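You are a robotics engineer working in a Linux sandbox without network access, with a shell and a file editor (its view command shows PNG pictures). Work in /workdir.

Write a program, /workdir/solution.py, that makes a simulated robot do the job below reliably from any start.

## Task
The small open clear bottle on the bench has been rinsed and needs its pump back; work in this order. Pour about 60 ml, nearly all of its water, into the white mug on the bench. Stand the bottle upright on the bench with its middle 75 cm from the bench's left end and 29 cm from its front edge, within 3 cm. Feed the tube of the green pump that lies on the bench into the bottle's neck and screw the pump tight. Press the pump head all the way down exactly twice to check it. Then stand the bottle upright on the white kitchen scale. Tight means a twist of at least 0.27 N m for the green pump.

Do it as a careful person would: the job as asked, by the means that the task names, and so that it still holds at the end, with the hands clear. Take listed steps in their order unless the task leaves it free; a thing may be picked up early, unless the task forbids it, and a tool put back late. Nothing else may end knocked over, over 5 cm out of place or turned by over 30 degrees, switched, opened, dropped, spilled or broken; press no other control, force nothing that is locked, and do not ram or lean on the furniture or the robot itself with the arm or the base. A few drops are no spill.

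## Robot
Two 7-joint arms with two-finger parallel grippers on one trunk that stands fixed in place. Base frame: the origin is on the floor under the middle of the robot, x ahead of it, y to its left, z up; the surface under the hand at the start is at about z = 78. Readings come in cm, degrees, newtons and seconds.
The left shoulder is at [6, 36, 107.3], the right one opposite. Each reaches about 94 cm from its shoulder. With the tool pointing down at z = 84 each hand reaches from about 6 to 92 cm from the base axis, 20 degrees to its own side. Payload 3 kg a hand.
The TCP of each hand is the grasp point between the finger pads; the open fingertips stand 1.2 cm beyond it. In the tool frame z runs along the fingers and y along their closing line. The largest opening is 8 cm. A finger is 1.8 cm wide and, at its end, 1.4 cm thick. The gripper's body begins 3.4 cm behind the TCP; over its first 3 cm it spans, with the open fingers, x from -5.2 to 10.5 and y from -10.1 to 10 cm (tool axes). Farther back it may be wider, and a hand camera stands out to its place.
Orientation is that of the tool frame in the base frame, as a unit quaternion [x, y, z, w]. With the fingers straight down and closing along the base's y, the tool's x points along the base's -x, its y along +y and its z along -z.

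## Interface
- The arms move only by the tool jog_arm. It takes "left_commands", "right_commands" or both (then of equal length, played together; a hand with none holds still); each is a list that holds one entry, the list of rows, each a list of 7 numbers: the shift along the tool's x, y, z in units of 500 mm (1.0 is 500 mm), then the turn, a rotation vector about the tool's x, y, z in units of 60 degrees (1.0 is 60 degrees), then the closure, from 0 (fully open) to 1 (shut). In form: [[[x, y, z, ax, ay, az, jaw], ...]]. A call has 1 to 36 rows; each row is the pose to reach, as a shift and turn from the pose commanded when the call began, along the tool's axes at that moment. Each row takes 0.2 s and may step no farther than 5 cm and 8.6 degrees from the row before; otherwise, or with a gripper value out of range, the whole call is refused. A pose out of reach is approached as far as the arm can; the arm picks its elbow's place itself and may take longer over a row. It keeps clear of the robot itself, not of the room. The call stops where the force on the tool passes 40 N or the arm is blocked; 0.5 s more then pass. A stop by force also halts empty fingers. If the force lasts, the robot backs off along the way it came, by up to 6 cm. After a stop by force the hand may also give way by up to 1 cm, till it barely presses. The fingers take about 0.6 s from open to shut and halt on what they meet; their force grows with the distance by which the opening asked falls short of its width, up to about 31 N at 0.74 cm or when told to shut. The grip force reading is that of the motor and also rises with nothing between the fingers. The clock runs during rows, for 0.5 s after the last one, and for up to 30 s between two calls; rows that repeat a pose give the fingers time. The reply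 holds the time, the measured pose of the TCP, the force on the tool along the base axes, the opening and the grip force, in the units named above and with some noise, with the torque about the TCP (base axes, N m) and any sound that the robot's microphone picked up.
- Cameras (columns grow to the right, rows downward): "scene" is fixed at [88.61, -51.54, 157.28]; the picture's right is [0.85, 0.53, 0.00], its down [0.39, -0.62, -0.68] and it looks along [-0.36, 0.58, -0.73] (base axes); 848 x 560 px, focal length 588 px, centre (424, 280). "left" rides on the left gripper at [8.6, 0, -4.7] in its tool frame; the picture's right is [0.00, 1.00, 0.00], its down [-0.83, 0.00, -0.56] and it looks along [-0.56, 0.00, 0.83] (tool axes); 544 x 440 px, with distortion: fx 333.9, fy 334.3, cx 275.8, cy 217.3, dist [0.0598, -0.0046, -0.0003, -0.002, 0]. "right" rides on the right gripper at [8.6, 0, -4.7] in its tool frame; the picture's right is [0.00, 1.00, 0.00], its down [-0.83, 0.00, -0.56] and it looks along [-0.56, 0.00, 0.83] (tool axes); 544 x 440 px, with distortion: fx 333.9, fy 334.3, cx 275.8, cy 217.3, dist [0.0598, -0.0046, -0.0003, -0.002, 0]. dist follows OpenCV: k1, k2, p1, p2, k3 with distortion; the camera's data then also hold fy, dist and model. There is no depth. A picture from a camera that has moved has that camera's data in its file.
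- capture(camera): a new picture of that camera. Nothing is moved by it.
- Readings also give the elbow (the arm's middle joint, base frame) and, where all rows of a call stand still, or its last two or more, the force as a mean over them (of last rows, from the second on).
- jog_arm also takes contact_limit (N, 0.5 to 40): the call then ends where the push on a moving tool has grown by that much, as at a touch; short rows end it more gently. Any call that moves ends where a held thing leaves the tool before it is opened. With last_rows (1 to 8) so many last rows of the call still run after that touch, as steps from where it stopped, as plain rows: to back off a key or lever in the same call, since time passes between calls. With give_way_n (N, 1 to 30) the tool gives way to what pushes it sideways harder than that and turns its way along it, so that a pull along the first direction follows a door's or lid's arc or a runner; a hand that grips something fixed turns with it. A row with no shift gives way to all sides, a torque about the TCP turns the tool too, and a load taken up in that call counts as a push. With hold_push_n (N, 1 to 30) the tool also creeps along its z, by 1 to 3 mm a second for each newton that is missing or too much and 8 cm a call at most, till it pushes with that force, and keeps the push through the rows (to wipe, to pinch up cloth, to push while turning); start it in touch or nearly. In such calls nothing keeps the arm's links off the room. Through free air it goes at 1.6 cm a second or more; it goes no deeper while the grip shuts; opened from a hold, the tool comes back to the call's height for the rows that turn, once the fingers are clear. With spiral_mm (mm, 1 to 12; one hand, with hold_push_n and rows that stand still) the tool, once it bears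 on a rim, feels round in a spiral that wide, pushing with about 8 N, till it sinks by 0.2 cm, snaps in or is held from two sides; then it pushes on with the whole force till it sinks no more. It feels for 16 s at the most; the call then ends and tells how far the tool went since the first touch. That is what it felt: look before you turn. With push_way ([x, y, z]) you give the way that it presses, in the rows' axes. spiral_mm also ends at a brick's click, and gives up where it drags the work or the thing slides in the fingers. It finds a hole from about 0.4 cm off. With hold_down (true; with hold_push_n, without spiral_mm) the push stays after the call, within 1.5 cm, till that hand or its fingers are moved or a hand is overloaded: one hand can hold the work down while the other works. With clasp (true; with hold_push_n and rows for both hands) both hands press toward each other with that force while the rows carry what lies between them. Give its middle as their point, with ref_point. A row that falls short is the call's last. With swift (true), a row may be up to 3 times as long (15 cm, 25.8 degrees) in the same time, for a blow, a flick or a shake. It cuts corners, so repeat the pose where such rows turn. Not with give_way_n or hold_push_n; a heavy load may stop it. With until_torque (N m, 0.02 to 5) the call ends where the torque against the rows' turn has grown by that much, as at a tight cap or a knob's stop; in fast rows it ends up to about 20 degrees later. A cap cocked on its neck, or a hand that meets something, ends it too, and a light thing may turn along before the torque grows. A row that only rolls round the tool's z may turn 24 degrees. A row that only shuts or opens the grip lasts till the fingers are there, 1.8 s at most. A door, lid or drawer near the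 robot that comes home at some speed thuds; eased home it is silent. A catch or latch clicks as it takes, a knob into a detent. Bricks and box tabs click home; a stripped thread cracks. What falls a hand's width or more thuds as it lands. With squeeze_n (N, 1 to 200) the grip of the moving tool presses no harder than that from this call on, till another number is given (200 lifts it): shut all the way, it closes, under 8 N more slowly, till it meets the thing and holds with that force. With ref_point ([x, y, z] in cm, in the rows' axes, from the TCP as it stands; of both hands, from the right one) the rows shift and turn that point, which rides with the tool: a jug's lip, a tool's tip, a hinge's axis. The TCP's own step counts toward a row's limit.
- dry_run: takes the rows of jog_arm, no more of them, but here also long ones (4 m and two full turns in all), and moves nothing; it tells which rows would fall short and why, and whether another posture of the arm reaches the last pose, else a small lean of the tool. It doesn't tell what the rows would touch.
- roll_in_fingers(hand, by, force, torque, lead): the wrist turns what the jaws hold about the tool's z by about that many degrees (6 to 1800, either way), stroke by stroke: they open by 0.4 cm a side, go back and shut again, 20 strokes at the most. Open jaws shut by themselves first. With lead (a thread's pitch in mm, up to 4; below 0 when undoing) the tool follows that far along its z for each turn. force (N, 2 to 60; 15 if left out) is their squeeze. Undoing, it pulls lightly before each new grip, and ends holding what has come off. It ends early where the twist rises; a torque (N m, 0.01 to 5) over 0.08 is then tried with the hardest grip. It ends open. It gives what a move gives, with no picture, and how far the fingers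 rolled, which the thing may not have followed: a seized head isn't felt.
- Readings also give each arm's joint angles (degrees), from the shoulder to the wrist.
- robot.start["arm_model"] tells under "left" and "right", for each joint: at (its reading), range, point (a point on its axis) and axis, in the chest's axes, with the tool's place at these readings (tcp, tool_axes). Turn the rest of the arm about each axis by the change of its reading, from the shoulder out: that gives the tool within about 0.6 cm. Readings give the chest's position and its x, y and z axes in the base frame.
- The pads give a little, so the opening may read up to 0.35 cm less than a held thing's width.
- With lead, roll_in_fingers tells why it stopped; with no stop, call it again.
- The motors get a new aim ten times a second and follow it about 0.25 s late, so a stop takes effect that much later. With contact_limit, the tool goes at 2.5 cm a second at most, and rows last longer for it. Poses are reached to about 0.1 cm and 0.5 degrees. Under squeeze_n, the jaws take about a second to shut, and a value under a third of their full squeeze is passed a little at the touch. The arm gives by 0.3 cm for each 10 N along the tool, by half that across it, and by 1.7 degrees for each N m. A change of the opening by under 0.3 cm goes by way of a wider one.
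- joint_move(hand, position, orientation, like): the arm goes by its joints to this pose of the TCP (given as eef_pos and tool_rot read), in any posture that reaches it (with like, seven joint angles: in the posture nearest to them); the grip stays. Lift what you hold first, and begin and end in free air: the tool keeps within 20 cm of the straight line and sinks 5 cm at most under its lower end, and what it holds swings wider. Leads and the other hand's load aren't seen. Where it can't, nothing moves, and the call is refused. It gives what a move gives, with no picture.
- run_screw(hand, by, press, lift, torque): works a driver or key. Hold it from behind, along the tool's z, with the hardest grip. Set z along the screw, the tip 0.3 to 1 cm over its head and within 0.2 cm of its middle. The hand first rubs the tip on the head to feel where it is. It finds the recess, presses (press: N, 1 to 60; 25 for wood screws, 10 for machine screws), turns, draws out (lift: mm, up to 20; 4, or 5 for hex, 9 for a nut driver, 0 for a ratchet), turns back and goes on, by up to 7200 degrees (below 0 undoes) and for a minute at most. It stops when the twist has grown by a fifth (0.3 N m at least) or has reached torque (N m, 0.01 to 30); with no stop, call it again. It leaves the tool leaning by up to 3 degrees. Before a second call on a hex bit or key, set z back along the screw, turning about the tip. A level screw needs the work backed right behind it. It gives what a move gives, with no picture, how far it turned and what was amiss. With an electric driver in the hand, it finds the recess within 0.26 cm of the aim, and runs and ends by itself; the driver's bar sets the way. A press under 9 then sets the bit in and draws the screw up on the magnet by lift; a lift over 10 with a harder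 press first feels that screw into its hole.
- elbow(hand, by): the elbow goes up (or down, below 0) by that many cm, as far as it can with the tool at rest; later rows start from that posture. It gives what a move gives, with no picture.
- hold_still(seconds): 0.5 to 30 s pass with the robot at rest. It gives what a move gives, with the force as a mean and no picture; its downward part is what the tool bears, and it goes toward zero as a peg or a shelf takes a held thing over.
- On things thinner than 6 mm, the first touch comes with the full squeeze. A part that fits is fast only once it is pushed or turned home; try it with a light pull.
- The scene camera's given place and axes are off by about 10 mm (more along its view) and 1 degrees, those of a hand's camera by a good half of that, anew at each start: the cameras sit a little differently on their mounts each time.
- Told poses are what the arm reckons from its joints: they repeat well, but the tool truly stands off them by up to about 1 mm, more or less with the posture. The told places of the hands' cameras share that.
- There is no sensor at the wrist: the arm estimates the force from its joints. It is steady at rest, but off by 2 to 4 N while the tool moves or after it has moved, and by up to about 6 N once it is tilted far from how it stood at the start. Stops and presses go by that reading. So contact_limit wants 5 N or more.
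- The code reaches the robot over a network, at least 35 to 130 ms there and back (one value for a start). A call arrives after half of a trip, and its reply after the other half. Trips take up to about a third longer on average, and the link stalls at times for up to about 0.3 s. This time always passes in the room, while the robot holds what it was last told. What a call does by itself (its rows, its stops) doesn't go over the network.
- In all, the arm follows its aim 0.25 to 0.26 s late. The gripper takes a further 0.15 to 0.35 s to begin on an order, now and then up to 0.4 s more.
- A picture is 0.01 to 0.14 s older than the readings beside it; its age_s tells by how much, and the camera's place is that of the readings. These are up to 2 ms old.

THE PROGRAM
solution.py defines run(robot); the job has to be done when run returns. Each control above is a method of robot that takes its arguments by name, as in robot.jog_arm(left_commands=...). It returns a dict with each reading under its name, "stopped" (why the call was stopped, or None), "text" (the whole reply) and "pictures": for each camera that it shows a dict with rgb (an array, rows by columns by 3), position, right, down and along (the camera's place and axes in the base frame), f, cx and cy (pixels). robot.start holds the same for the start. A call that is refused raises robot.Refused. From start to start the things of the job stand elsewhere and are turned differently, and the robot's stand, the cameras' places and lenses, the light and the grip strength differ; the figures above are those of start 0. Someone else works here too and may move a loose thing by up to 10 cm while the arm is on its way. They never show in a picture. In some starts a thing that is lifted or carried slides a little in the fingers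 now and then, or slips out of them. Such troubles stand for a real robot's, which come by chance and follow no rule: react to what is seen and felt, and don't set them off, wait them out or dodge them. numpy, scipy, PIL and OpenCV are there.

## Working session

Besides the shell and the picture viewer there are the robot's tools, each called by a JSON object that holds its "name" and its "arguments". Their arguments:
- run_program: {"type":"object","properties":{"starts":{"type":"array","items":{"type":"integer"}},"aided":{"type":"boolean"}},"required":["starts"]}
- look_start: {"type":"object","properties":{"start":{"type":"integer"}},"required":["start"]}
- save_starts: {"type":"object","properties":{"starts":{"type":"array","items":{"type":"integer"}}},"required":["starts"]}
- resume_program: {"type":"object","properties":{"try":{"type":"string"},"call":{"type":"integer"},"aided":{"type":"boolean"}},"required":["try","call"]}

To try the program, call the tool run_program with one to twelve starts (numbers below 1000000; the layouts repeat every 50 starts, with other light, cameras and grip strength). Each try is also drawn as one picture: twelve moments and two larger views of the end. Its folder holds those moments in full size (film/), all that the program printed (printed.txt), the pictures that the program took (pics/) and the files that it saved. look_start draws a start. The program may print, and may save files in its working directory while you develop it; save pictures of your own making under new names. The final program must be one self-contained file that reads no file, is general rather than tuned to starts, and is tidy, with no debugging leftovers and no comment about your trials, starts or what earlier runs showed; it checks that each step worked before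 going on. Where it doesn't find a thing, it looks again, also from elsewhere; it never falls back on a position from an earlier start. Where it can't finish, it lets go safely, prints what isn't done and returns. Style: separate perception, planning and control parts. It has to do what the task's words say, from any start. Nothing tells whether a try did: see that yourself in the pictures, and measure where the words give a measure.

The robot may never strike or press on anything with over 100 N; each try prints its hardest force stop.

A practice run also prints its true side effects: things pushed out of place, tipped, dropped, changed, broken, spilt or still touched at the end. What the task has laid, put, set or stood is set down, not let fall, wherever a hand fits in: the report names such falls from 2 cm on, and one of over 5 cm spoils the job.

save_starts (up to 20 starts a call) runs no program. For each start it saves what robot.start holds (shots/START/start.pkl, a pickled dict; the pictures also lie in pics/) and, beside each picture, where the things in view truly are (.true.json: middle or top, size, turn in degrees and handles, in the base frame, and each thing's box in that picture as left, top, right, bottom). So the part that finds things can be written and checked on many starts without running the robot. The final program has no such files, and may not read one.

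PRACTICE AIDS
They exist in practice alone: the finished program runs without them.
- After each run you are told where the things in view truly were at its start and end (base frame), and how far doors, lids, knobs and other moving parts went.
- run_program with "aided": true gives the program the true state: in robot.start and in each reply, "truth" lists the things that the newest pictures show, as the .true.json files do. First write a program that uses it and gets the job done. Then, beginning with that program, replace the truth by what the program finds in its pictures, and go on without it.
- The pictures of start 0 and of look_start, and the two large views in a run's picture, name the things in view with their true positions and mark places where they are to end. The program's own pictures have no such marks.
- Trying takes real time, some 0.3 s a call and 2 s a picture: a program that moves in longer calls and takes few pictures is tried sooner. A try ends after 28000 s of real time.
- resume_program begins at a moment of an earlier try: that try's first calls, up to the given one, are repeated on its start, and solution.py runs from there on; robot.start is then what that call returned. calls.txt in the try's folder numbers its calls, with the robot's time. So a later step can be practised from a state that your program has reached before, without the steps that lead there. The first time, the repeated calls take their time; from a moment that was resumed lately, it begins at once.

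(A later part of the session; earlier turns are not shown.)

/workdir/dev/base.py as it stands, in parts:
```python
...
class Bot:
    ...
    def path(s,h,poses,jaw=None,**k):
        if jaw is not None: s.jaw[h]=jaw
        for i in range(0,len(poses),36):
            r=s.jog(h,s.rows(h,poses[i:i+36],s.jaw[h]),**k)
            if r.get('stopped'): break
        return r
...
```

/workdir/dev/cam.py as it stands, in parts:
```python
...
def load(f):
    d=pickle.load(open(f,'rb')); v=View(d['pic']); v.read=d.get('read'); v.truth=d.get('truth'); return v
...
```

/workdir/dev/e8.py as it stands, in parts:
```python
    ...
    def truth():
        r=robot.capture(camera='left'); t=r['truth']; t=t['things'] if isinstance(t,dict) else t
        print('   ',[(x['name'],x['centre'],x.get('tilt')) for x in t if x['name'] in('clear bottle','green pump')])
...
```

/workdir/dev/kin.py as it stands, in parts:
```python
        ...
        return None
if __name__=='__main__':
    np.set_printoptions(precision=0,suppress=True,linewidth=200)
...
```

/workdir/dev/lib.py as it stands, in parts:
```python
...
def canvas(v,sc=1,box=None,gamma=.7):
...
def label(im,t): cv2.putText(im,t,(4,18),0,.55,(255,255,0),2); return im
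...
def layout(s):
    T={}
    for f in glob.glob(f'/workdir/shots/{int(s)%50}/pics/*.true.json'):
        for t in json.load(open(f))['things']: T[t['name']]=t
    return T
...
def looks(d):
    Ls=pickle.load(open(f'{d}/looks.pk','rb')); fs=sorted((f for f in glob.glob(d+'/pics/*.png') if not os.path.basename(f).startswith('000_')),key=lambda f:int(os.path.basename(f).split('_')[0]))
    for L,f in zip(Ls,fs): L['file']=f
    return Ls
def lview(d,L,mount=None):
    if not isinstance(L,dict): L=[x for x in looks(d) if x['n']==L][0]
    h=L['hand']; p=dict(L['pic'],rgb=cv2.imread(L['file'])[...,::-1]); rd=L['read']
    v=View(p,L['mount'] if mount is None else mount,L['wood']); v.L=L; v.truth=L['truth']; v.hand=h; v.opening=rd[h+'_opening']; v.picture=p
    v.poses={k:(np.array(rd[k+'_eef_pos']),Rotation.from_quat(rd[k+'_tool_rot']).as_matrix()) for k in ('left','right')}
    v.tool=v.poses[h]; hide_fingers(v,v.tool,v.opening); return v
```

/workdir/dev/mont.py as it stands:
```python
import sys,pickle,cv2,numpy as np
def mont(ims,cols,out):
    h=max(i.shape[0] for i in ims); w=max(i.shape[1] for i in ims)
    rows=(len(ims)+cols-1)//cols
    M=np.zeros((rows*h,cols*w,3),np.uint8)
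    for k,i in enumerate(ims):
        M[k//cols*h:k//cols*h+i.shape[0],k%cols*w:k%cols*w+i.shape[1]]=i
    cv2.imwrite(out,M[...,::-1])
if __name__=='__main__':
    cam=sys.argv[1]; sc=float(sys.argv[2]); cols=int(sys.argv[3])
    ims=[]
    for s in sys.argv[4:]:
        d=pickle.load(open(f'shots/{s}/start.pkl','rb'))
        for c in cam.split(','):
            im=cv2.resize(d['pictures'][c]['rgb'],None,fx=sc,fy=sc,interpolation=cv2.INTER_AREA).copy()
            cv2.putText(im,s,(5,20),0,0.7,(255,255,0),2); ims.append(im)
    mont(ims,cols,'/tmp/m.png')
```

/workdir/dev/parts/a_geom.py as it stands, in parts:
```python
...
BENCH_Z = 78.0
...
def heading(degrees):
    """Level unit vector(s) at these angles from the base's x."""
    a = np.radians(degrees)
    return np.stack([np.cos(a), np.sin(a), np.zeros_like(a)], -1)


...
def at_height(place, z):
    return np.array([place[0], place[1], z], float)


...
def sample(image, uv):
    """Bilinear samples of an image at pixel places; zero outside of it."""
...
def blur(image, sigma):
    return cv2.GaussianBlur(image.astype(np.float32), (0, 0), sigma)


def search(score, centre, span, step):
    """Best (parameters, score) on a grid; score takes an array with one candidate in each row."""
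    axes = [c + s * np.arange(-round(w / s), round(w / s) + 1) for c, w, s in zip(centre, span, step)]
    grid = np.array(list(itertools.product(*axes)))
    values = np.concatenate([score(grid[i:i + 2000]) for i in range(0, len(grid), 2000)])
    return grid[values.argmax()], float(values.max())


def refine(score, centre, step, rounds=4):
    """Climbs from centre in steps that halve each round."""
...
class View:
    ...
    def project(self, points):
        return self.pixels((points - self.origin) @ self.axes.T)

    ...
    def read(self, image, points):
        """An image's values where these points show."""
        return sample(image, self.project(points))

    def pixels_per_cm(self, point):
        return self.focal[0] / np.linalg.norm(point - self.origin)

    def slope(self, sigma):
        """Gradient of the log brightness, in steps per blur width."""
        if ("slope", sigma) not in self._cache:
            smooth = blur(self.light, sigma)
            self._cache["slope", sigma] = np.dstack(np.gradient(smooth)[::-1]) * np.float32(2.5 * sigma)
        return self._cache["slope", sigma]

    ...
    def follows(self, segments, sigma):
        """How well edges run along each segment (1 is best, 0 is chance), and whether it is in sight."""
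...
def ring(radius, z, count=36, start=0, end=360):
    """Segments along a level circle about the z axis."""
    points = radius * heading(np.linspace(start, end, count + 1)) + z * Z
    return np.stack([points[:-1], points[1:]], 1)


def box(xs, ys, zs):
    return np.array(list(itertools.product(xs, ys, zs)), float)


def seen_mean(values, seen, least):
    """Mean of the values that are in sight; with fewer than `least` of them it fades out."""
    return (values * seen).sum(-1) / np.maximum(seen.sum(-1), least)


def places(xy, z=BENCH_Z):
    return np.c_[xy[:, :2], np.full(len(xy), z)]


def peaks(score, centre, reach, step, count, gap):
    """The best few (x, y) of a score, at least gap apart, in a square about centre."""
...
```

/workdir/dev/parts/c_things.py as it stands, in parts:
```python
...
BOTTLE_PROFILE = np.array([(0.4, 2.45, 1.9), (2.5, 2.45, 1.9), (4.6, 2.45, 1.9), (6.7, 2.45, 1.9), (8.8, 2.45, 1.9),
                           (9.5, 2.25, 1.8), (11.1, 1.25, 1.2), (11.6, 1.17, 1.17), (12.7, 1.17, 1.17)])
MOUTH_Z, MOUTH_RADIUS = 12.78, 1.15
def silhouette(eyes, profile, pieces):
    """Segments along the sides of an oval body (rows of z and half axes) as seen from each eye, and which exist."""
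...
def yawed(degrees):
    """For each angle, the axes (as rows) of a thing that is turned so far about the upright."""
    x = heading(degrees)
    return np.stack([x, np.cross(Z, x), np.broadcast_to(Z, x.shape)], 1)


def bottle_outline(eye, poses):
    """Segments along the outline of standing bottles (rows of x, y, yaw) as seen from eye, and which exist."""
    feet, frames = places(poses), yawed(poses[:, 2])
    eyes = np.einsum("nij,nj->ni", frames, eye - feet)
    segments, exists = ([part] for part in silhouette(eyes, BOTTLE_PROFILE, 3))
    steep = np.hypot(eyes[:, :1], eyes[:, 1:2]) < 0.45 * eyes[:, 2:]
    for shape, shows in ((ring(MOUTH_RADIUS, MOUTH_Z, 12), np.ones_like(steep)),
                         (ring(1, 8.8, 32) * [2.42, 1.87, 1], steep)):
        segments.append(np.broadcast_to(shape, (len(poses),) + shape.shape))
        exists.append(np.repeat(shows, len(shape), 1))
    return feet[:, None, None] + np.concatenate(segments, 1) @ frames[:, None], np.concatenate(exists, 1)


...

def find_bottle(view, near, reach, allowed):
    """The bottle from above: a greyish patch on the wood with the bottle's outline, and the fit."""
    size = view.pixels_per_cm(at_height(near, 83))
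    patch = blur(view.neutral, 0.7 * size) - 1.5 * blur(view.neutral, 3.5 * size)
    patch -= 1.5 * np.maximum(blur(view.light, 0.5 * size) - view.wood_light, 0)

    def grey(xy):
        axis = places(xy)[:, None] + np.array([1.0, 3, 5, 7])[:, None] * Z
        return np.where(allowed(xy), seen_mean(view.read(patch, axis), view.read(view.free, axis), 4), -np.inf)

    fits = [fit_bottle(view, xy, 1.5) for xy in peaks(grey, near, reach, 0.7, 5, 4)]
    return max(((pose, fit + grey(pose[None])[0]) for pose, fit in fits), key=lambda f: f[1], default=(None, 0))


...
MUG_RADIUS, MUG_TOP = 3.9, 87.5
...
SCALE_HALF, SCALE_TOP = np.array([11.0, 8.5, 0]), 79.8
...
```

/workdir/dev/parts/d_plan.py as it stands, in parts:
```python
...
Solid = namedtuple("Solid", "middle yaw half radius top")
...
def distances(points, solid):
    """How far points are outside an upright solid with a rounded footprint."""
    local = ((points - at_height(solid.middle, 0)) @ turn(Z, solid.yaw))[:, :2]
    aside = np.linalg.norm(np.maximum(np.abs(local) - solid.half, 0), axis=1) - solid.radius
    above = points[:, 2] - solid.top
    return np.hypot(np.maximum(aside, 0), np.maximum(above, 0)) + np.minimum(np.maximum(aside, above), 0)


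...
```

{"name": "run_program", "arguments": {"starts": [100,102,103,104,105,107,114,116,117,119], "aided": true}}

```text
start 100: the program ran to its end; ended at 251 s after 153 calls; force stops 0; side effects: bottle tipped; picture: runs/015_start100/film.png
truly, at the start (base frame, cm): clear bottle middle [55.2, 7.1, 84.4], turned -89.0 degrees; mug middle [87.0, -10.4, 82.7], turned -81.0 degrees; bench top [83.0, -10.0, 78.0], turned -90.0 degrees; green pump head middle [51.0, -19.5, 79.2], slid to -0.0 (shut 0.0, open 1.1); kitchen scale pan top [74.8, 18.0, 79.8], turned -90.0 degrees; kitchen scale tare button middle [64.4, 12.5, 79.9], slid to -0.0 (shut 0.0, open 0.2); kitchen scale middle [73.0, 18.0, 78.9], turned -90.0 degrees; green pump middle [59.5, -20.0, 79.4], turned -90.0 degrees
truly, at the end (base frame, cm): clear bottle middle [45.8, 0.0, 79.9], turned 27.0 degrees; mug middle [87.0, -10.4, 82.7], turned -81.0 degrees; bench top [83.0, -10.0, 78.0], turned -90.0 degrees; green pump head middle [51.0, -19.5, 79.2], slid to -0.0 (shut 0.0, open 1.1); kitchen scale pan top [74.8, 18.0, 79.8], turned -90.0 degrees
truly, parts that move: green pump head slides from 0 (shut) to 11 (open) mm: -0 at the start, -0 to -0 on the way, -0 at the end; kitchen scale tare button slides from 0 (shut) to 2 (open) mm: -0 at the start, -0 to -0 on the way, -0 at the end; kettle lid turns from 0 (shut) to 82 (open) degrees: -0 at the start, -0 to -0 on the way, -0 at the end
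Done.
t 251.0 calls 153 looks 40

start 102: the program ran to its end; ended at 245 s after 154 calls; force stops 0; side effects: none; picture: runs/015_start102/film.png
truly, at the start (base frame, cm): clear bottle middle [59.2, 3.5, 84.4], turned -172.0 degrees; mug middle [91.6, -15.8, 82.7], turned -54.0 degrees; bench top [88.0, -10.0, 78.0], turned -90.0 degrees; green pump head middle [56.0, -19.5, 79.2], slid to -0.0 (shut 0.0, open 1.1); kitchen scale pan top [79.8, 18.0, 79.8], turned -90.0 degrees; kitchen scale tare button middle [69.4, 12.5, 79.9], slid to -0.0 (shut 0.0, open 0.2); kitchen scale middle [78.0, 18.0, 78.9], turned -90.0 degrees; green pump middle [64.5, -20.0, 79.4], turned -90.0 degrees
truly, at the end (base frame, cm): clear bottle middle [70.1, -11.9, 84.4], turned 172.0 degrees; mug middle [91.6, -15.8, 82.7], turned -54.0 degrees; bench top [88.0, -10.0, 78.0], turned -90.0 degrees; green pump head middle [56.0, -19.5, 79.2], slid to -0.0 (shut 0.0, open 1.1); kitchen scale pan top [79.8, 18.0, 79.8], turned -90.0 degrees
truly, parts that move: green pump head slides from 0 (shut) to 11 (open) mm: -0 at the start, -0 to -0 on the way, -0 at the end; kitchen scale tare button slides from 0 (shut) to 2 (open) mm: -0 at the start, -0 to -0 on the way, -0 at the end; kettle lid turns from 0 (shut) to 82 (open) degrees: -0 at the start, -0 to -0 on the way, -0 at the end
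Could not stand: the left arm fell short
Could not stand: the left arm fell short
Not done: stand; lay
t 245.4 calls 154 looks 42

start 103: the program ran to its end; ended at 259 s after 162 calls; force stops 0; side effects: bottle tipped; picture: runs/015_start103/film.png
truly, at the start (base frame, cm): clear bottle middle [62.1, 11.9, 84.4], turned 76.0 degrees; mug middle [89.9, -3.0, 82.7], turned -106.0 degrees; bench top [93.0, -5.0, 78.0], turned -90.0 degrees; green pump head middle [61.0, -14.5, 79.2], slid to -0.0 (shut 0.0, open 1.1); kitchen scale pan top [84.8, 23.0, 79.8], turned -90.0 degrees; green pump middle [69.5, -15.0, 79.4], turned -90.0 degrees; kitchen scale tare button middle [74.4, 17.5, 79.9], slid to -0.0 (shut 0.0, open 0.2); small funnel middle [93.0, -24.0, 81.6], turned -90.0 degrees
truly, at the end (base frame, cm): clear bottle middle [73.2, -5.9, 79.9], turned -76.0 degrees; mug middle [89.9, -3.0, 82.7], turned -106.0 degrees; bench top [93.0, -5.0, 78.0], turned -90.0 degrees; green pump head middle [61.0, -14.5, 79.2], slid to -0.0 (shut 0.0, open 1.1); kitchen scale pan top [84.8, 23.0, 79.8], turned -90.0 degrees
truly, parts that move: green pump head slides from 0 (shut) to 11 (open) mm: -0 at the start, -0 to -0 on the way, -0 at the end; kitchen scale tare button slides from 0 (shut) to 2 (open) mm: -0 at the start, -0 to -0 on the way, -0 at the end
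Could not lay: the left arm fell short
Could not lay: the bottle is not in front of the fingers
Not done: lay
t 258.9 calls 162 looks 42

start 104: the program ran to its end; ended at 253 s after 152 calls; force stops 0; side effects: bottle tipped; picture: runs/015_start104/film.png
truly, at the start (base frame, cm): clear bottle middle [56.8, 6.9, 84.4], turned 141.0 degrees; mug middle [88.2, 0.8, 82.7], turned -19.0 degrees; bench top [88.0, -10.0, 78.0], turned -90.0 degrees; green pump head middle [56.0, -19.5, 79.2], slid to -0.0 (shut 0.0, open 1.1); kitchen scale pan top [79.8, 18.0, 79.8], turned -90.0 degrees; kitchen scale tare button middle [69.4, 12.5, 79.9], slid to -0.0 (shut 0.0, open 0.2); green pump middle [64.5, -20.0, 79.4], turned -90.0 degrees; kitchen scale middle [78.0, 18.0, 78.9], turned -90.0 degrees; refill bottle cap middle [106.0, 23.0, 95.0], turned -82.0 degrees; face cloth middle [80.1, 49.9, 78.3], its own corners [[63.8, 64.9, 78.3], [65.1, 34.7, 78.3], [95.5, 35.5, 78.3], [94.1, 65.7, 78.3]], 100% lying open
truly, at the end (base frame, cm): clear bottle middle [60.6, -7.6, 80.4], turned -30.0 degrees; mug middle [88.2, 0.8, 82.7], turned -19.0 degrees; bench top [88.0, -10.0, 78.0], turned -90.0 degrees; green pump head middle [56.0, -19.5, 79.2], slid to -0.0 (shut 0.0, open 1.1); kitchen scale pan top [79.8, 18.0, 79.8], turned -90.0 degrees
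truly, parts that move: green pump head slides from 0 (shut) to 11 (open) mm: -0 at the start, -0 to -0 on the way, -0 at the end; kitchen scale tare button slides from 0 (shut) to 2 (open) mm: -0 at the start, -0 to -0 on the way, -0 at the end; kettle lid turns from 0 (shut) to 82 (open) degrees: -0 at the start, -0 to -0 on the way, -0 at the end
Done.
t 253.2 calls 152 looks 40

start 105: the program ran to its end; ended at 224 s after 151 calls; force stops 0; side effects: bottle tipped; picture: runs/015_start105/film.png
truly, at the start (base frame, cm): clear bottle middle [60.8, 11.3, 84.4], turned 2.0 degrees; mug middle [82.7, 3.3, 82.7], turned -134.0 degrees; bench top [93.0, -5.0, 78.0], turned -90.0 degrees; green pump head middle [61.0, -14.5, 79.2], slid to -0.0 (shut 0.0, open 1.1); kitchen scale pan top [84.8, 23.0, 79.8], turned -90.0 degrees; green pump middle [69.5, -15.0, 79.4], turned -90.0 degrees; kitchen scale tare button middle [74.4, 17.5, 79.9], slid to -0.0 (shut 0.0, open 0.2)
truly, at the end (base frame, cm): clear bottle middle [65.2, 8.8, 79.9], turned -113.0 degrees; mug middle [82.7, 3.3, 82.7], turned -134.0 degrees; bench top [93.0, -5.0, 78.0], turned -90.0 degrees; green pump head middle [61.0, -14.5, 79.2], slid to -0.0 (shut 0.0, open 1.1); kitchen scale pan top [84.8, 23.0, 79.8], turned -90.0 degrees
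truly, parts that move: green pump head slides from 0 (shut) to 11 (open) mm: -0 at the start, -0 to -0 on the way, -0 at the end; kitchen scale tare button slides from 0 (shut) to 2 (open) mm: -0 at the start, -0 to -0 on the way, -0 at the end
Done.
t 224.0 calls 151 looks 40

start 107: the program ran to its end; ended at 284 s after 177 calls; force stops 0; side effects: none; picture: runs/015_start107/film.png
truly, at the start (base frame, cm): clear bottle middle [64.3, 8.5, 84.4], turned -76.0 degrees; mug middle [91.6, -8.2, 82.7], turned -93.0 degrees; bench top [88.0, -5.0, 78.0], turned -90.0 degrees; green pump head middle [56.0, -14.5, 79.2], slid to -0.0 (shut 0.0, open 1.1); kitchen scale pan top [79.8, 23.0, 79.8], turned -90.0 degrees; kitchen scale tare button middle [69.4, 17.5, 79.9], slid to -0.0 (shut 0.0, open 0.2); green pump middle [64.5, -15.0, 79.4], turned -90.0 degrees; kitchen scale middle [78.0, 23.0, 78.9], turned -90.0 degrees; small funnel middle [88.0, -24.0, 81.6], turned -90.0 degrees
truly, at the end (base frame, cm): clear bottle middle [71.8, 1.1, 84.4], turned -64.0 degrees; mug middle [91.6, -8.2, 82.7], turned -93.0 degrees; bench top [88.0, -5.0, 78.0], turned -90.0 degrees; green pump head middle [56.0, -14.5, 79.2], slid to -0.0 (shut 0.0, open 1.1); kitchen scale pan top [79.8, 23.0, 79.8], turned -90.0 degrees
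truly, parts that move: green pump head slides from 0 (shut) to 11 (open) mm: -0 at the start, -0 to -0 on the way, -0 at the end; kitchen scale tare button slides from 0 (shut) to 2 (open) mm: -0 at the start, -0 to -0 on the way, -0 at the end; kettle lid turns from 0 (shut) to 82 (open) degrees: -0 at the start, -0 to -0 on the way, -0 at the end
Could not pour the water into the mug: the bottle's neck is not to be seen in the fingers
Could not stand: the left arm fell short
Could not stand: the left arm fell short
Not done: stand; lay
t 284.3 calls 177 looks 47

start 114: the program ran to its end; ended at 239 s after 152 calls; force stops 0; side effects: bottle tipped; picture: runs/015_start114/film.png
truly, at the start (base frame, cm): clear bottle middle [59.0, 9.5, 84.4], turned -6.0 degrees; mug middle [89.8, -1.1, 82.7], turned -155.0 degrees; bench top [83.0, -5.0, 78.0], turned -90.0 degrees; green pump head middle [51.0, -14.5, 79.2], slid to -0.0 (shut 0.0, open 1.1); kitchen scale pan top [74.8, 23.0, 79.8], turned -90.0 degrees; green pump middle [59.5, -15.0, 79.4], turned -90.0 degrees; kitchen scale tare button middle [64.4, 17.5, 79.9], slid to -0.0 (shut 0.0, open 0.2); small funnel middle [83.0, -24.0, 81.6], turned -90.0 degrees; lid middle [102.0, -29.0, 99.0], turned -85.0 degrees; kitchen scale middle [73.0, 23.0, 78.9], turned -90.0 degrees
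truly, at the end (base frame, cm): clear bottle middle [58.3, -3.9, 79.9], turned -12.0 degrees; mug middle [89.8, -1.1, 82.7], turned -155.0 degrees; bench top [83.0, -5.0, 78.0], turned -90.0 degrees; green pump head middle [51.0, -14.5, 79.2], slid to -0.0 (shut 0.0, open 1.1); kitchen scale pan top [74.8, 23.0, 79.8], turned -90.0 degrees
truly, parts that move: green pump head slides from 0 (shut) to 11 (open) mm: -0 at the start, -0 to -0 on the way, -0 at the end; kitchen scale tare button slides from 0 (shut) to 2 (open) mm: -0 at the start, -0 to -0 on the way, -0 at the end; kettle lid turns from 0 (shut) to 82 (open) degrees: -0 at the start, -0 to -0 on the way, -0 at the end
Done.
t 239.4 calls 152 looks 40

start 116: the program ran to its end; ended at 246 s after 153 calls; force stops 0; side effects: bottle tipped; picture: runs/015_start116/film.png
truly, at the start (base frame, cm): clear bottle middle [58.8, 9.4, 84.4], turned 130.0 degrees; mug middle [74.6, -11.8, 82.7], turned -9.0 degrees; bench top [83.0, -5.0, 78.0], turned -90.0 degrees; green pump head middle [51.0, -14.5, 79.2], slid to -0.0 (shut 0.0, open 1.1); kitchen scale pan top [74.8, 23.0, 79.8], turned -90.0 degrees; kitchen scale tare button middle [64.4, 17.5, 79.9], slid to -0.0 (shut 0.0, open 0.2); kitchen scale middle [73.0, 23.0, 78.9], turned -90.0 degrees; green pump middle [59.5, -15.0, 79.4], turned -90.0 degrees
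truly, at the end (base frame, cm): clear bottle middle [46.7, 5.1, 79.9], turned 139.0 degrees; mug middle [74.6, -11.8, 82.7], turned -9.0 degrees; bench top [83.0, -5.0, 78.0], turned -90.0 degrees; green pump head middle [51.0, -14.5, 79.2], slid to -0.0 (shut 0.0, open 1.1); kitchen scale pan top [74.8, 23.0, 79.8], turned -90.0 degrees
truly, parts that move: green pump head slides from 0 (shut) to 11 (open) mm: -0 at the start, -0 to -0 on the way, -0 at the end; kitchen scale tare button slides from 0 (shut) to 2 (open) mm: -0 at the start, -0 to -0 on the way, -0 at the end; kettle lid turns from 0 (shut) to 82 (open) degrees: -0 at the start, -0 to -0 on the way, -0 at the end
Done.
t 246.4 calls 153 looks 40

start 117: the program ran to its end; ended at 251 s after 153 calls; force stops 0; side effects: bottle tipped; picture: runs/015_start117/film.png
truly, at the start (base frame, cm): clear bottle middle [55.0, 9.1, 84.4], turned 74.0 degrees; mug middle [90.4, -3.8, 82.7], turned 116.0 degrees; bench top [88.0, -5.0, 78.0], turned -90.0 degrees; green pump head middle [56.0, -14.5, 79.2], slid to -0.0 (shut 0.0, open 1.1); kitchen scale pan top [79.8, 23.0, 79.8], turned -90.0 degrees; green pump middle [64.5, -15.0, 79.4], turned -90.0 degrees; kitchen scale tare button middle [69.4, 17.5, 79.9], slid to -0.0 (shut 0.0, open 0.2)
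truly, at the end (base frame, cm): clear bottle middle [55.7, 8.1, 79.9], turned -65.0 degrees; mug middle [90.4, -3.8, 82.7], turned 116.0 degrees; bench top [88.0, -5.0, 78.0], turned -90.0 degrees; green pump head middle [56.0, -14.5, 79.2], slid to -0.0 (shut 0.0, open 1.1); kitchen scale pan top [79.8, 23.0, 79.8], turned -90.0 degrees
truly, parts that move: green pump head slides from 0 (shut) to 11 (open) mm: -0 at the start, -0 to -0 on the way, -0 at the end; kitchen scale tare button slides from 0 (shut) to 2 (open) mm: -0 at the start, -0 to -0 on the way, -0 at the end
Done.
t 251.1 calls 153 looks 40

start 119: the program ran to its end; ended at 236 s after 154 calls; force stops 0; side effects: bottle tipped; picture: runs/015_start119/film.png
truly, at the start (base frame, cm): clear bottle middle [57.7, 7.3, 84.4], turned -12.0 degrees; mug middle [89.7, -6.2, 82.7], turned 30.0 degrees; bench top [88.0, -10.0, 78.0], turned -90.0 degrees; green pump head middle [56.0, -19.5, 79.2], slid to -0.0 (shut 0.0, open 1.1); kitchen scale pan top [79.8, 18.0, 79.8], turned -90.0 degrees; green pump middle [64.5, -20.0, 79.4], turned -90.0 degrees; kitchen scale tare button middle [69.4, 12.5, 79.9], slid to -0.0 (shut 0.0, open 0.2); kitchen scale middle [78.0, 18.0, 78.9], turned -90.0 degrees
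truly, at the end (base frame, cm): clear bottle middle [69.0, -5.8, 79.9], turned -45.0 degrees; mug middle [89.7, -6.2, 82.7], turned 30.0 degrees; bench top [88.0, -10.0, 78.0], turned -90.0 degrees; green pump head middle [56.0, -19.5, 79.2], slid to -0.0 (shut 0.0, open 1.1); kitchen scale pan top [79.8, 18.0, 79.8], turned -90.0 degrees
truly, parts that move: green pump head slides from 0 (shut) to 11 (open) mm: -0 at the start, -0 to -0 on the way, -0 at the end; kitchen scale tare button slides from 0 (shut) to 2 (open) mm: -0 at the start, -0 to -0 on the way, -0 at the end; kettle lid turns from 0 (shut) to 82 (open) degrees: -0 at the start, -0 to -0 on the way, -0 at the end
Done.
t 236.1 calls 154 looks 40
```

```bash
cd /workdir && for s in 102 103 107; do grep -B4 TROUBLE runs/015_start$s/log.txt | grep -v -e find_mount -e '^--' | sed -E 's/ ([MSPH])\[[^]]*\]( y[-0-9.]+ t[0-9]+| now\S+)//g; s/  +/ /g' | cut -c1-170 | head -11; echo; done
```

```text
85 t138.5 make_room R 13 [ 44.06 -51.82 120.02] y-180 p90 q [-10 -27 -10 127 -5 80 -18] F [0.2, -0.5, -1.4] op 8.01 0.0 
86 t142.2 L 16 [71.21 -7.93 99.11] y-95 p56 q [19 43 14 75 28 53 98] F [-2.1, 1.7, 2.9] op 8.01 0.0 
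88 LOOK left B[ 70.1 -11.7 84.4] y172.0 t0
89 t146.3 L 16 [ 65.94 -6.18 102.2 ] y-150 p56 q [ 22 65 20 26 12 107 64] F [0.9, 1.0, 1.8] op 8.01 0.0 
!!!!! TROUBLE Missed('the left arm fell short') 
149 t233.3 make_room R 13 [ 44.05 -52.02 120.08] y180 p90 q [-11 -27 -9 126 -4 80 -19] F [-0.5, 0.2, -0.6] op 8.01 0.2 
150 t237.2 L 16 [70.83 -8.34 99.23] y-96 p56 q [ 8 45 30 76 14 50 104] F [-1.7, 1.5, 4.3] op 7.98 0.1 
152 LOOK left B[ 70.1 -11.9 84.4] y172.0 t0
153 t241.3 L 16 [ 65.59 -6.45 102.16] y-151 p56 q [ 18 66 33 28 1 106 66] F [-1.3, 1.2, 2.8] op 7.98 0.1 
!!!!! TROUBLE Missed('the left arm fell short') 

145 t226.5 make_room R 14 [ 44.19 -52.03 120.29] y-180 p90 q [ -3 -28 -16 126 -8 81 -16] F [0.6, 1.2, -0.9] op 8.0 0.1 
146 t230.3 L 14 [74.05 1.05 99.47] y-95 p56 q [ 3 42 25 78 20 55 95] F [-0.1, 0.1, -1.0] op 8.0 0.0 
148 LOOK left B[73.2 -5.9 79.9] y-76.0 t90
149 t234.3 L 16 [ 68.18 0.59 102.01] y-154 p56 q [ 14 66 28 26 3 111 58] F [0.2, 1.0, 1.3] op 8.0 0.1 
!!!!! TROUBLE Missed('the left arm fell short') 
157 dry take_bottle every row is in reach
158 t249.8 take_bottle L 10 [68.51 2.11 85.7 ] y-60 p-0 q [-37 84 70 102 102 22 -10] F [1.2, 0.5, 1.7] op 8.0 0.2 
160 LOOK take_bottle left B[73.2 -5.9 79.9] y-76.0 t90
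 fit_bottle [ 71.66 -7.46 -10. ] 0.03
!!!!! TROUBLE Missed('the bottle is not in front of the fingers') 

 find_mouth [64.26 8.55 90.73 0. ] 0.33 (0.3s)
27 t37.8 pour/lift_bottle R 8 [63.97 8.57 95.99] y-21 p8 q [ 48 39 4 96 -99 73 -45] F [-2.2, 4.3, -0.4] op 4.37 27.0 
29 LOOK pour/lift_bottle/follow_mouth right B[64.3 8.4 93. ] y-68.0 t0
 find_mouth [ 64.15 8.65 103.01 11. ] 0.14 (1.1s)
!!!!! TROUBLE Missed("the bottle's neck is not to be seen in the fingers") 
108 t174.3 make_room R 14 [ 44.01 -51.77 119.8 ] y-180 p90 q [ -1 -28 -17 127 -8 80 -15] F [-0.1, 0.1, 1.0] op 8.0 0.0 
109 t177.6 L 13 [71.98 5.17 99.14] y-95 p56 q [ 9 34 12 88 33 56 86] F [2.0, 0.4, -0.2] op 8.0 0.0 
111 LOOK left B[70.5 1.9 84.4] y-75.0 t0
112 t182.0 L 16 [ 67.97 5.02 101.66] y-164 p56 q [ 15 64 17 27 8 116 44] F [0.3, 2.1, -1.6] op 8.0 0.1 
!!!!! TROUBLE Missed('the left arm fell short') 
172 t272.2 make_room R 14 [ 44.08 -52.01 120.18] y-180 p90 q [ -3 -28 -16 126 -7 81 -16] F [0.9, 0.7, 0.8] op 8.0 0.0 
```

```bash
cd /workdir && cat > /tmp/v.py <<'EOF'
exec(open('/workdir/dev/lib.py').read())
ims=[]
for s in (100,104,105,114,116,119):
    d=f'runs/015_start{s}'; Ls=[L for L in looks(d) if L['where']=='']
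    for k in (0,3,6,8,10,11,14,17,19,21):
        if k>=len(Ls): continue
        v=lview(d,Ls[k]); c=v.project(np.array(v.truth['clear bottle']['centre'])); r=9*v.pixels_per_cm(np.array(v.truth['clear bottle']['centre']))
        im,_=canvas(v,80/r,(c[0]-r,c[1]-r,c[0]+r,c[1]+r)); ims.append(cv2.resize(im,(160,160)))
mont(ims,10,'/tmp/m.png')
# shadow relation
for s in (100,104,105,114,116,119):
    d=f'runs/015_start{s}'; Ls=[L for L in looks(d) if L['where']=='']
    v=lview(d,Ls[1]); P=box(np.arange(40.,80,.5),np.arange(-40.,10,.5),(78,)); ok=v.read(v.free,P)>.99
    l=v.read(blur(v.light,1),P)[ok]-v.wood_light; w=v.read(v.warmth,P)[ok]-v.wood
    print(s,v.hand,'%.2f'%v.wood,[round(float(np.median(w[abs(l-a)<.07])),2) if (abs(l-a)<.07).sum()>20 else None for a in (0.1,0,-.15,-.3,-.5,-.7,-.9,-1.1)])
EOF
python /tmp/v.py
```

```text
100 right 0.23 [-0.03, 0.0, 0.03, 0.03, None, None, None, None]
104 right 0.27 [-0.02, 0.0, 0.03, -0.03, -0.19, None, None, None]
105 right 0.33 [-0.02, 0.0, 0.03, 0.01, 0.07, 0.21, None, 0.5]
114 right 0.20 [-0.03, -0.0, 0.04, 0.02, 0.09, None, None, None]
116 right 0.25 [-0.03, 0.01, 0.04, -0.01, -0.0, 0.04, 0.21, -0.02]
119 right 0.35 [-0.03, 0.0, 0.04, -0.02, None, None, None, None]
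```

View /tmp/m.png

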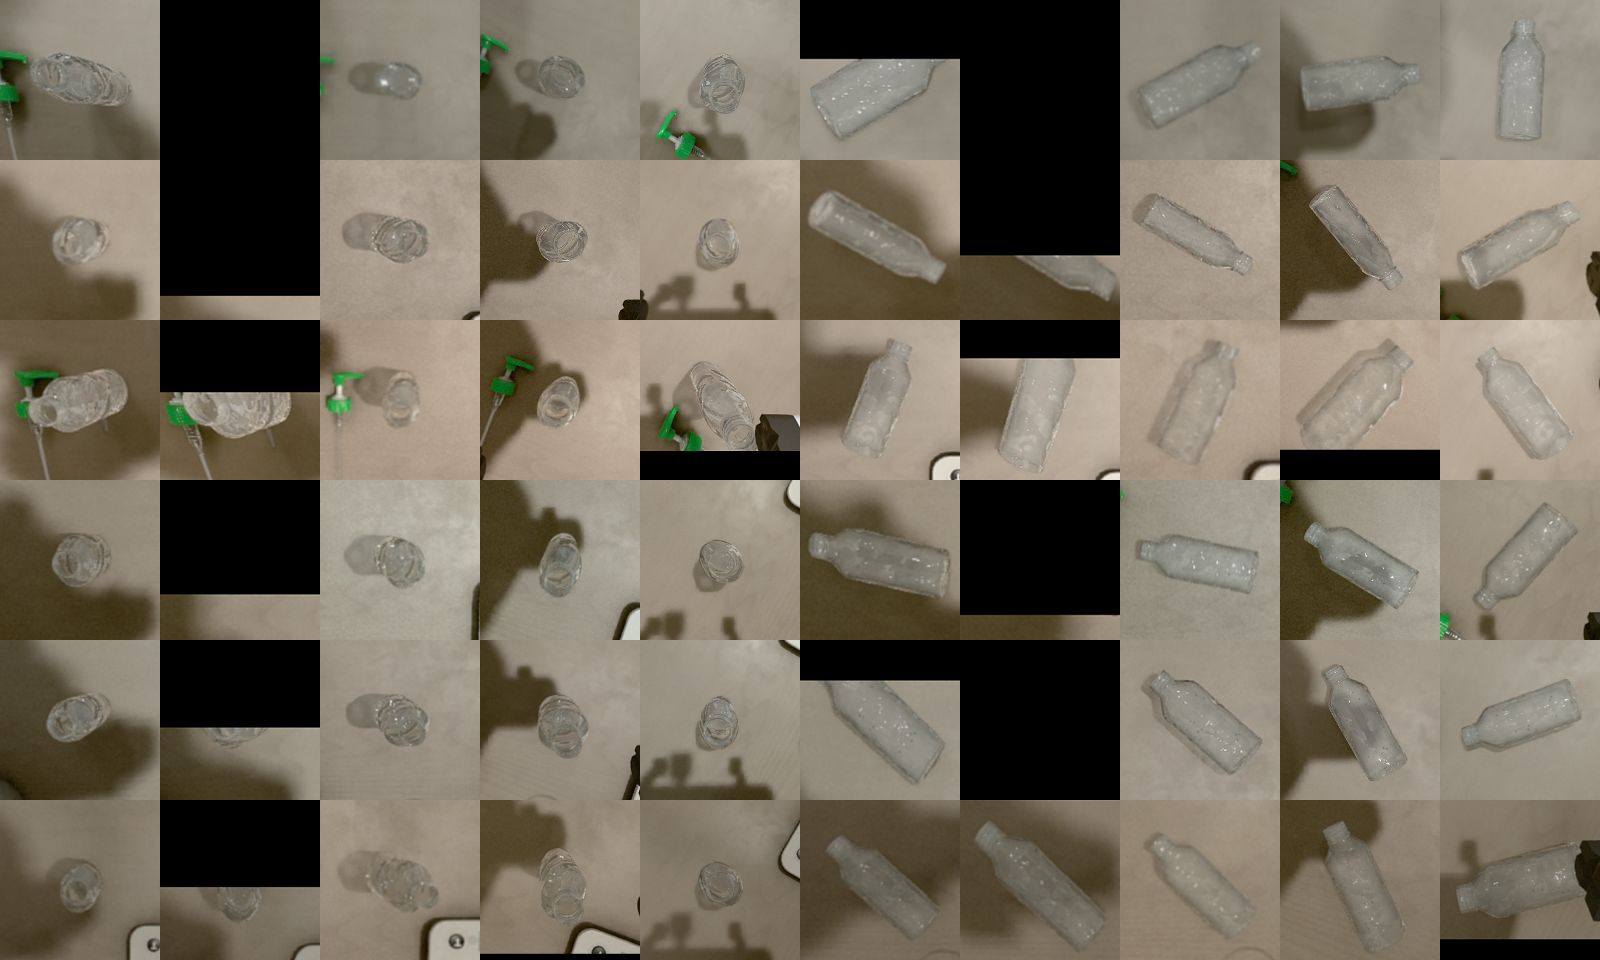

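```bash
cd /workdir && cat > /tmp/b2.py <<'EOF'
exec(open('/workdir/dev/lib.py').read())
def standing(poses): return places(poses), yawed(poses[:,2])
def lying(poses):
    along=heading(poses[:,2]); flat=np.stack([np.cross(Z,along),np.broadcast_to(Z,along.shape),along],1)
    return places(poses,BENCH_Z+2.0)-6.4*along, yawed(poses[:,3])@flat
def outline(eye,feet,frames):
    eyes=np.einsum("nij,nj->ni",frames,eye-feet)
    segments,exists=([p] for p in silhouette(eyes,BOTTLE_PROFILE,3))
    steep=np.hypot(eyes[:,:1],eyes[:,1:2])<0.45*eyes[:,2:]
    for shape,shows in ((ring(MOUTH_RADIUS,MOUTH_Z,12),np.ones_like(steep)),(ring(1,8.8,32)*[2.42,1.87,1],steep)):
        segments.append(np.broadcast_to(shape,(len(feet),)+shape.shape)); exists.append(np.repeat(shows,len(shape),1))
    return feet[:,None,None]+np.concatenate(segments,1)@frames[:,None],np.concatenate(exists,1)
def oscore(v,placed,size,spread):
    def score(poses):
        s,e=outline(v.origin,*placed(poses)); val,seen=v.follows(s,spread*size); return seen_mean(val,seen*e,0.85*e.sum(1))
    return score
def images(v,size):
    k=cv2.getStructuringElement(cv2.MORPH_ELLIPSE,(int(7.5*size/2)|1,)*2)
    w=blur(v.warmth,0.25*size); s=w[::2,::2]; c=cv2.resize(cv2.morphologyEx(s,cv2.MORPH_CLOSE,k),w.shape[::-1])
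    grey=np.clip((c-w-0.02)/0.06,0,1)*(v.green<0.15)
    g=np.linalg.norm(v.slope(0.8),axis=2); busy=np.clip(g/np.percentile(g,40)/4-0.6,0,1)
    white=np.clip(blur(v.light,0.5*size)-v.wood_light-0.1,0,0.3)/0.3
    dark=np.clip(v.wood_light-blur(v.light,0.5*size)-0.5,0,0.5)/0.5
    return dict(grey=blur(grey,.6*size),greyw=blur(grey,3.5*size),busy=blur(busy,.6*size),busyw=blur(busy,3.5*size),white=white,dark=dark,neut=blur(v.neutral,.7*size),neutw=blur(v.neutral,3.5*size))
def along(v,img,placed,poses):
    feet,frames=placed(poses); axis=feet[:,None]+np.array([1.5,3.5,5.5,7.5,9.5])[:,None]*frames[:,None,2]
    return seen_mean(v.read(img,axis),v.read(v.free,axis),5)
def cands(v,near,reach,allowed):
    size=v.pixels_per_cm(at_height(near,83)); I=images(v,size); out=[]
    patch=I['grey']-I['greyw']+0.5*(I['busy']-I['busyw'])-I['white']-I['dark']
    g=lambda xy:np.where(allowed(xy),along(v,patch,standing,np.c_[xy,np.zeros(len(xy))]),-np.inf)
    for xy in peaks(g,near,reach,0.7,4,4):
        p,_=search(oscore(v,standing,size,.2),[*xy,0],[1.5,1.5,60],[.3,.3,60]); p,_=refine(oscore(v,standing,size,.12),p,[.15,.15,30],2); p,f=refine(oscore(v,standing,size,.04),p,[.08,.08,10],2)
        out.append(('s',p,[f]+[along(v,I[k],standing,p[None])[0] for k in I]))
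    yaws=np.arange(0,180,20.)
    def gl(xy):
        P=np.c_[np.repeat(xy,len(yaws),0),np.tile(yaws,len(xy)),np.zeros(len(xy)*len(yaws))]
        return along(v,patch,lying,P).reshape(len(xy),-1)
    for xy in peaks(lambda xy:np.where(allowed(xy),gl(xy).max(1),-np.inf),near,reach,1.0,3,6):
        y=yaws[gl(xy[None]).argmax()]; fits=[]
        for yy in (y,y+180):
            p,_=search(oscore(v,lying,size,.25),[*xy,yy,0],[2.5,2.5,12,0],[.5,.5,6,1]); fits.append(refine(oscore(v,lying,size,.12),p,[.25,.25,3,45],2))
        p,f=refine(oscore(v,lying,size,.04),max(fits,key=lambda f:f[1])[0],[.08,.08,1,15],2)
        out.append(('l',p,[f]+[along(v,I[k],lying,p[None])[0] for k in I]))
    return out
def job(a):
    d,L=a; v=lview(d,L); T=layout(d.split('start')[1]); goal=np.array(T['bench']['top'])+[-22,5,0]
    S=[Solid((np.array(T['mug']['centre'])-1.9*heading(T['mug']['yaw'])),0,0,MUG_RADIUS,99),Solid(goal+[12,23,0],0,SCALE_HALF[:2],0,99)]
    allowed=lambda xy:np.all([distances(places(xy),s)>1.5 for s in S]+[abs(xy[:,0]-goal[0])<27],0)
    B=v.truth['clear bottle']; c=np.array(B['centre']); top=v.origin[2]<115
    uv=v.project(c+box((-4,4),(-4,4),(0,))); vis=sample(v.free,uv).min()>.9
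    return dict(d=d,n=L['n'],top=top,c=c,tilt=B['tilt'],vis=vis,full=L['where'].startswith('pour'),cands=cands(v,c+[3,-2,0] if top else goal,14 if top else 30,allowed))
if __name__=='__main__':
    J=[]
    for d in sorted(glob.glob('runs/01[2-5]*')):
        if not os.path.exists(d+'/looks.pk'): continue
        for L in looks(d):
            if 'clear bottle' in L['truth'] and (L['where']=='' and '015' in d or any(f[0]=='find_bottle' for f in L.get('found',[]))): J.append((d,L))
    print(len(J)); t=time.time()
    from multiprocessing import Pool
    R=Pool(2).map(job,J); pickle.dump(R,open('/tmp/b2.pk','wb')); print(time.time()-t)
EOF
OMP_NUM_THREADS=1 OPENBLAS_NUM_THREADS=1 python /tmp/b2.py
cat > /tmp/b3.py <<'EOF'
import pickle,numpy as np
from scipy.optimize import minimize
np.set_printoptions(precision=2,suppress=True,linewidth=200)
R=pickle.load(open('/tmp/b2.pk','rb')); names='fit grey greyw busy busyw white dark neut neutw'.split()
for kind in 'sl':
    X=[];y=[];meta=[];miss=[]
    for r in R:
        truth='s' if r['tilt']<10 else 'l'; got=False
        for k,p,f in r['cands']:
            if k!=kind: continue
            dist=np.hypot(*(p[:2]-r['c'][:2]))
            if k==truth and dist<2 and r['vis']: X.append(f);y.append(1);meta.append((r['d'][5:],r['n'],r['top'],dist));got=True
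            elif dist>7: X.append(f);y.append(0);meta.append((r['d'][5:],r['n'],r['top'],(p[:2]-r['c'][:2]).round(0)))
        if kind==truth and r['vis'] and not got: miss.append((r['d'][5:],r['n'],r['top']))
    X=np.array(X);y=np.array(y); print(kind,y.sum(),len(y),'missed',miss)
    for i,n in enumerate(names): print('  ',n,np.percentile(X[y==1,i],[0,5,50,95,100]),np.percentile(X[y==0,i],[5,50,95,99,100]))
    A=np.c_[X,np.ones(len(X))]; w=minimize(lambda w:np.logaddexp(0,-(2*y-1)*(A@w)).sum()+0.01*(w[:-1]**2).sum(),np.zeros(A.shape[1])).x
    print('  w',w/w[0]); s=A@w/w[0]; print('  pos',np.sort(s[y==1])[:8],'neg',np.sort(s[y==0])[-8:])
EOF
python /tmp/b3.py
```

```text
317
68.88703608512878
s 218 963 missed [('015_start102', 81, np.False_), ('015_start105', 77, np.False_), ('015_start114', 58, np.False_), ('015_start116', 58, np.False_)]
   fit [0.23 0.34 0.58 0.8  0.84] [0.1  0.23 0.37 0.46 0.49]
   grey [0.23 0.45 0.98 1.   1.  ] [0.01 0.56 0.95 1.   1.  ]
   greyw [0.11 0.15 0.29 0.55 0.62] [0.06 0.24 0.52 0.58 0.63]
   busy [0.09 0.23 0.47 0.73 0.81] [0.02 0.3  0.78 0.92 0.96]
   busyw [0.17 0.2  0.35 0.47 0.6 ] [0.13 0.27 0.44 0.52 0.56]
   white [0. 0. 0. 0. 0.] [0.   0.   0.4  0.57 0.92]
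   dark [0.   0.   0.   0.13 0.53] [0.   0.   0.59 1.   1.  ]
   neut [0.02 0.04 0.22 0.81 0.93] [0.   0.04 0.44 0.66 0.82]
   neutw [0.02 0.03 0.07 0.18 0.21] [0.   0.06 0.21 0.42 0.5 ]
  w [ 1.    0.23 -0.34  0.17 -0.1  -0.79 -0.69  0.11 -0.08 -0.5 ]
  pos [-0.16 -0.11 -0.08 -0.07 -0.06 -0.06 -0.05 -0.04] neg [-0.01 -0.01  0.    0.01  0.01  0.01  0.07  0.07]
l 85 690 missed [('015_start116', 148, np.True_)]
   fit [0.32 0.45 0.6  0.78 0.89] [0.22 0.32 0.46 0.57 0.65]
   grey [0.65 0.89 0.99 1.   1.  ] [0.02 0.48 0.87 0.98 1.  ]
   greyw [0.29 0.34 0.39 0.56 0.64] [0.09 0.26 0.53 0.64 0.7 ]
   busy [0.11 0.14 0.29 0.52 0.6 ] [0.03 0.22 0.6  0.78 0.83]
   busyw [0.14 0.18 0.26 0.42 0.49] [0.12 0.25 0.44 0.55 0.59]
   white [0.   0.   0.   0.15 0.64] [0.   0.   0.33 0.51 0.76]
   dark [0. 0. 0. 0. 0.] [0.   0.   0.66 1.   1.  ]
   neut [0.35 0.39 0.52 0.63 0.69] [0.   0.06 0.46 0.59 0.68]
   neutw [0.1  0.12 0.2  0.29 0.36] [0.   0.07 0.25 0.36 0.51]
  w [ 1.    0.82 -0.48 -0.17 -0.53 -0.28 -0.15  0.8  -0.11 -1.08]
  pos [-0.    0.06  0.07  0.11  0.13  0.14  0.15  0.15] neg [-0.15 -0.14 -0.14 -0.13 -0.13 -0.13 -0.11 -0.07]
```

```bash
cd /workdir && cat > /tmp/b4.py <<'EOF'
exec(open('/tmp/b2.py').read().split("if __name__")[0])
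R=pickle.load(open('/tmp/b2.pk','rb')); w=np.array([1,.23,-.34,.17,-.1,-.79,-.69,.11,-.08]); P=[];N=[]
for r in R:
    for k,p,f in r['cands']:
        if k!='s': continue
        dist=np.hypot(*(p[:2]-r['c'][:2]))
        if r['tilt']<10 and dist<2 and r['vis']: P.append((w@f,r,p,f))
        elif dist>7: N.append((w@f,r,p,f))
ims=[]
for s,r,p,f in sorted(P,key=lambda x:x[0])[:16]+sorted(N,key=lambda x:-x[0])[:16]:
    v=lview(r['d'],r['n']); c3=at_height(p,84); c=v.project(c3); rr=10*v.pixels_per_cm(c3)
    im,draw=canvas(v,100/rr,(c[0]-rr,c[1]-rr,c[0]+rr,c[1]+rr)); sg,e=outline(v.origin,*standing(p[None])); draw(sg[0][e[0]][:,0],r=0)
    ims.append(label(cv2.resize(im,(200,200)),'%.2f f%.2f g%.1f b%.1f'%(s,f[0],f[1],f[3])))
mont(ims,8,'/tmp/m.png')
EOF
python /tmp/b4.py
```

```text
(no output)
```

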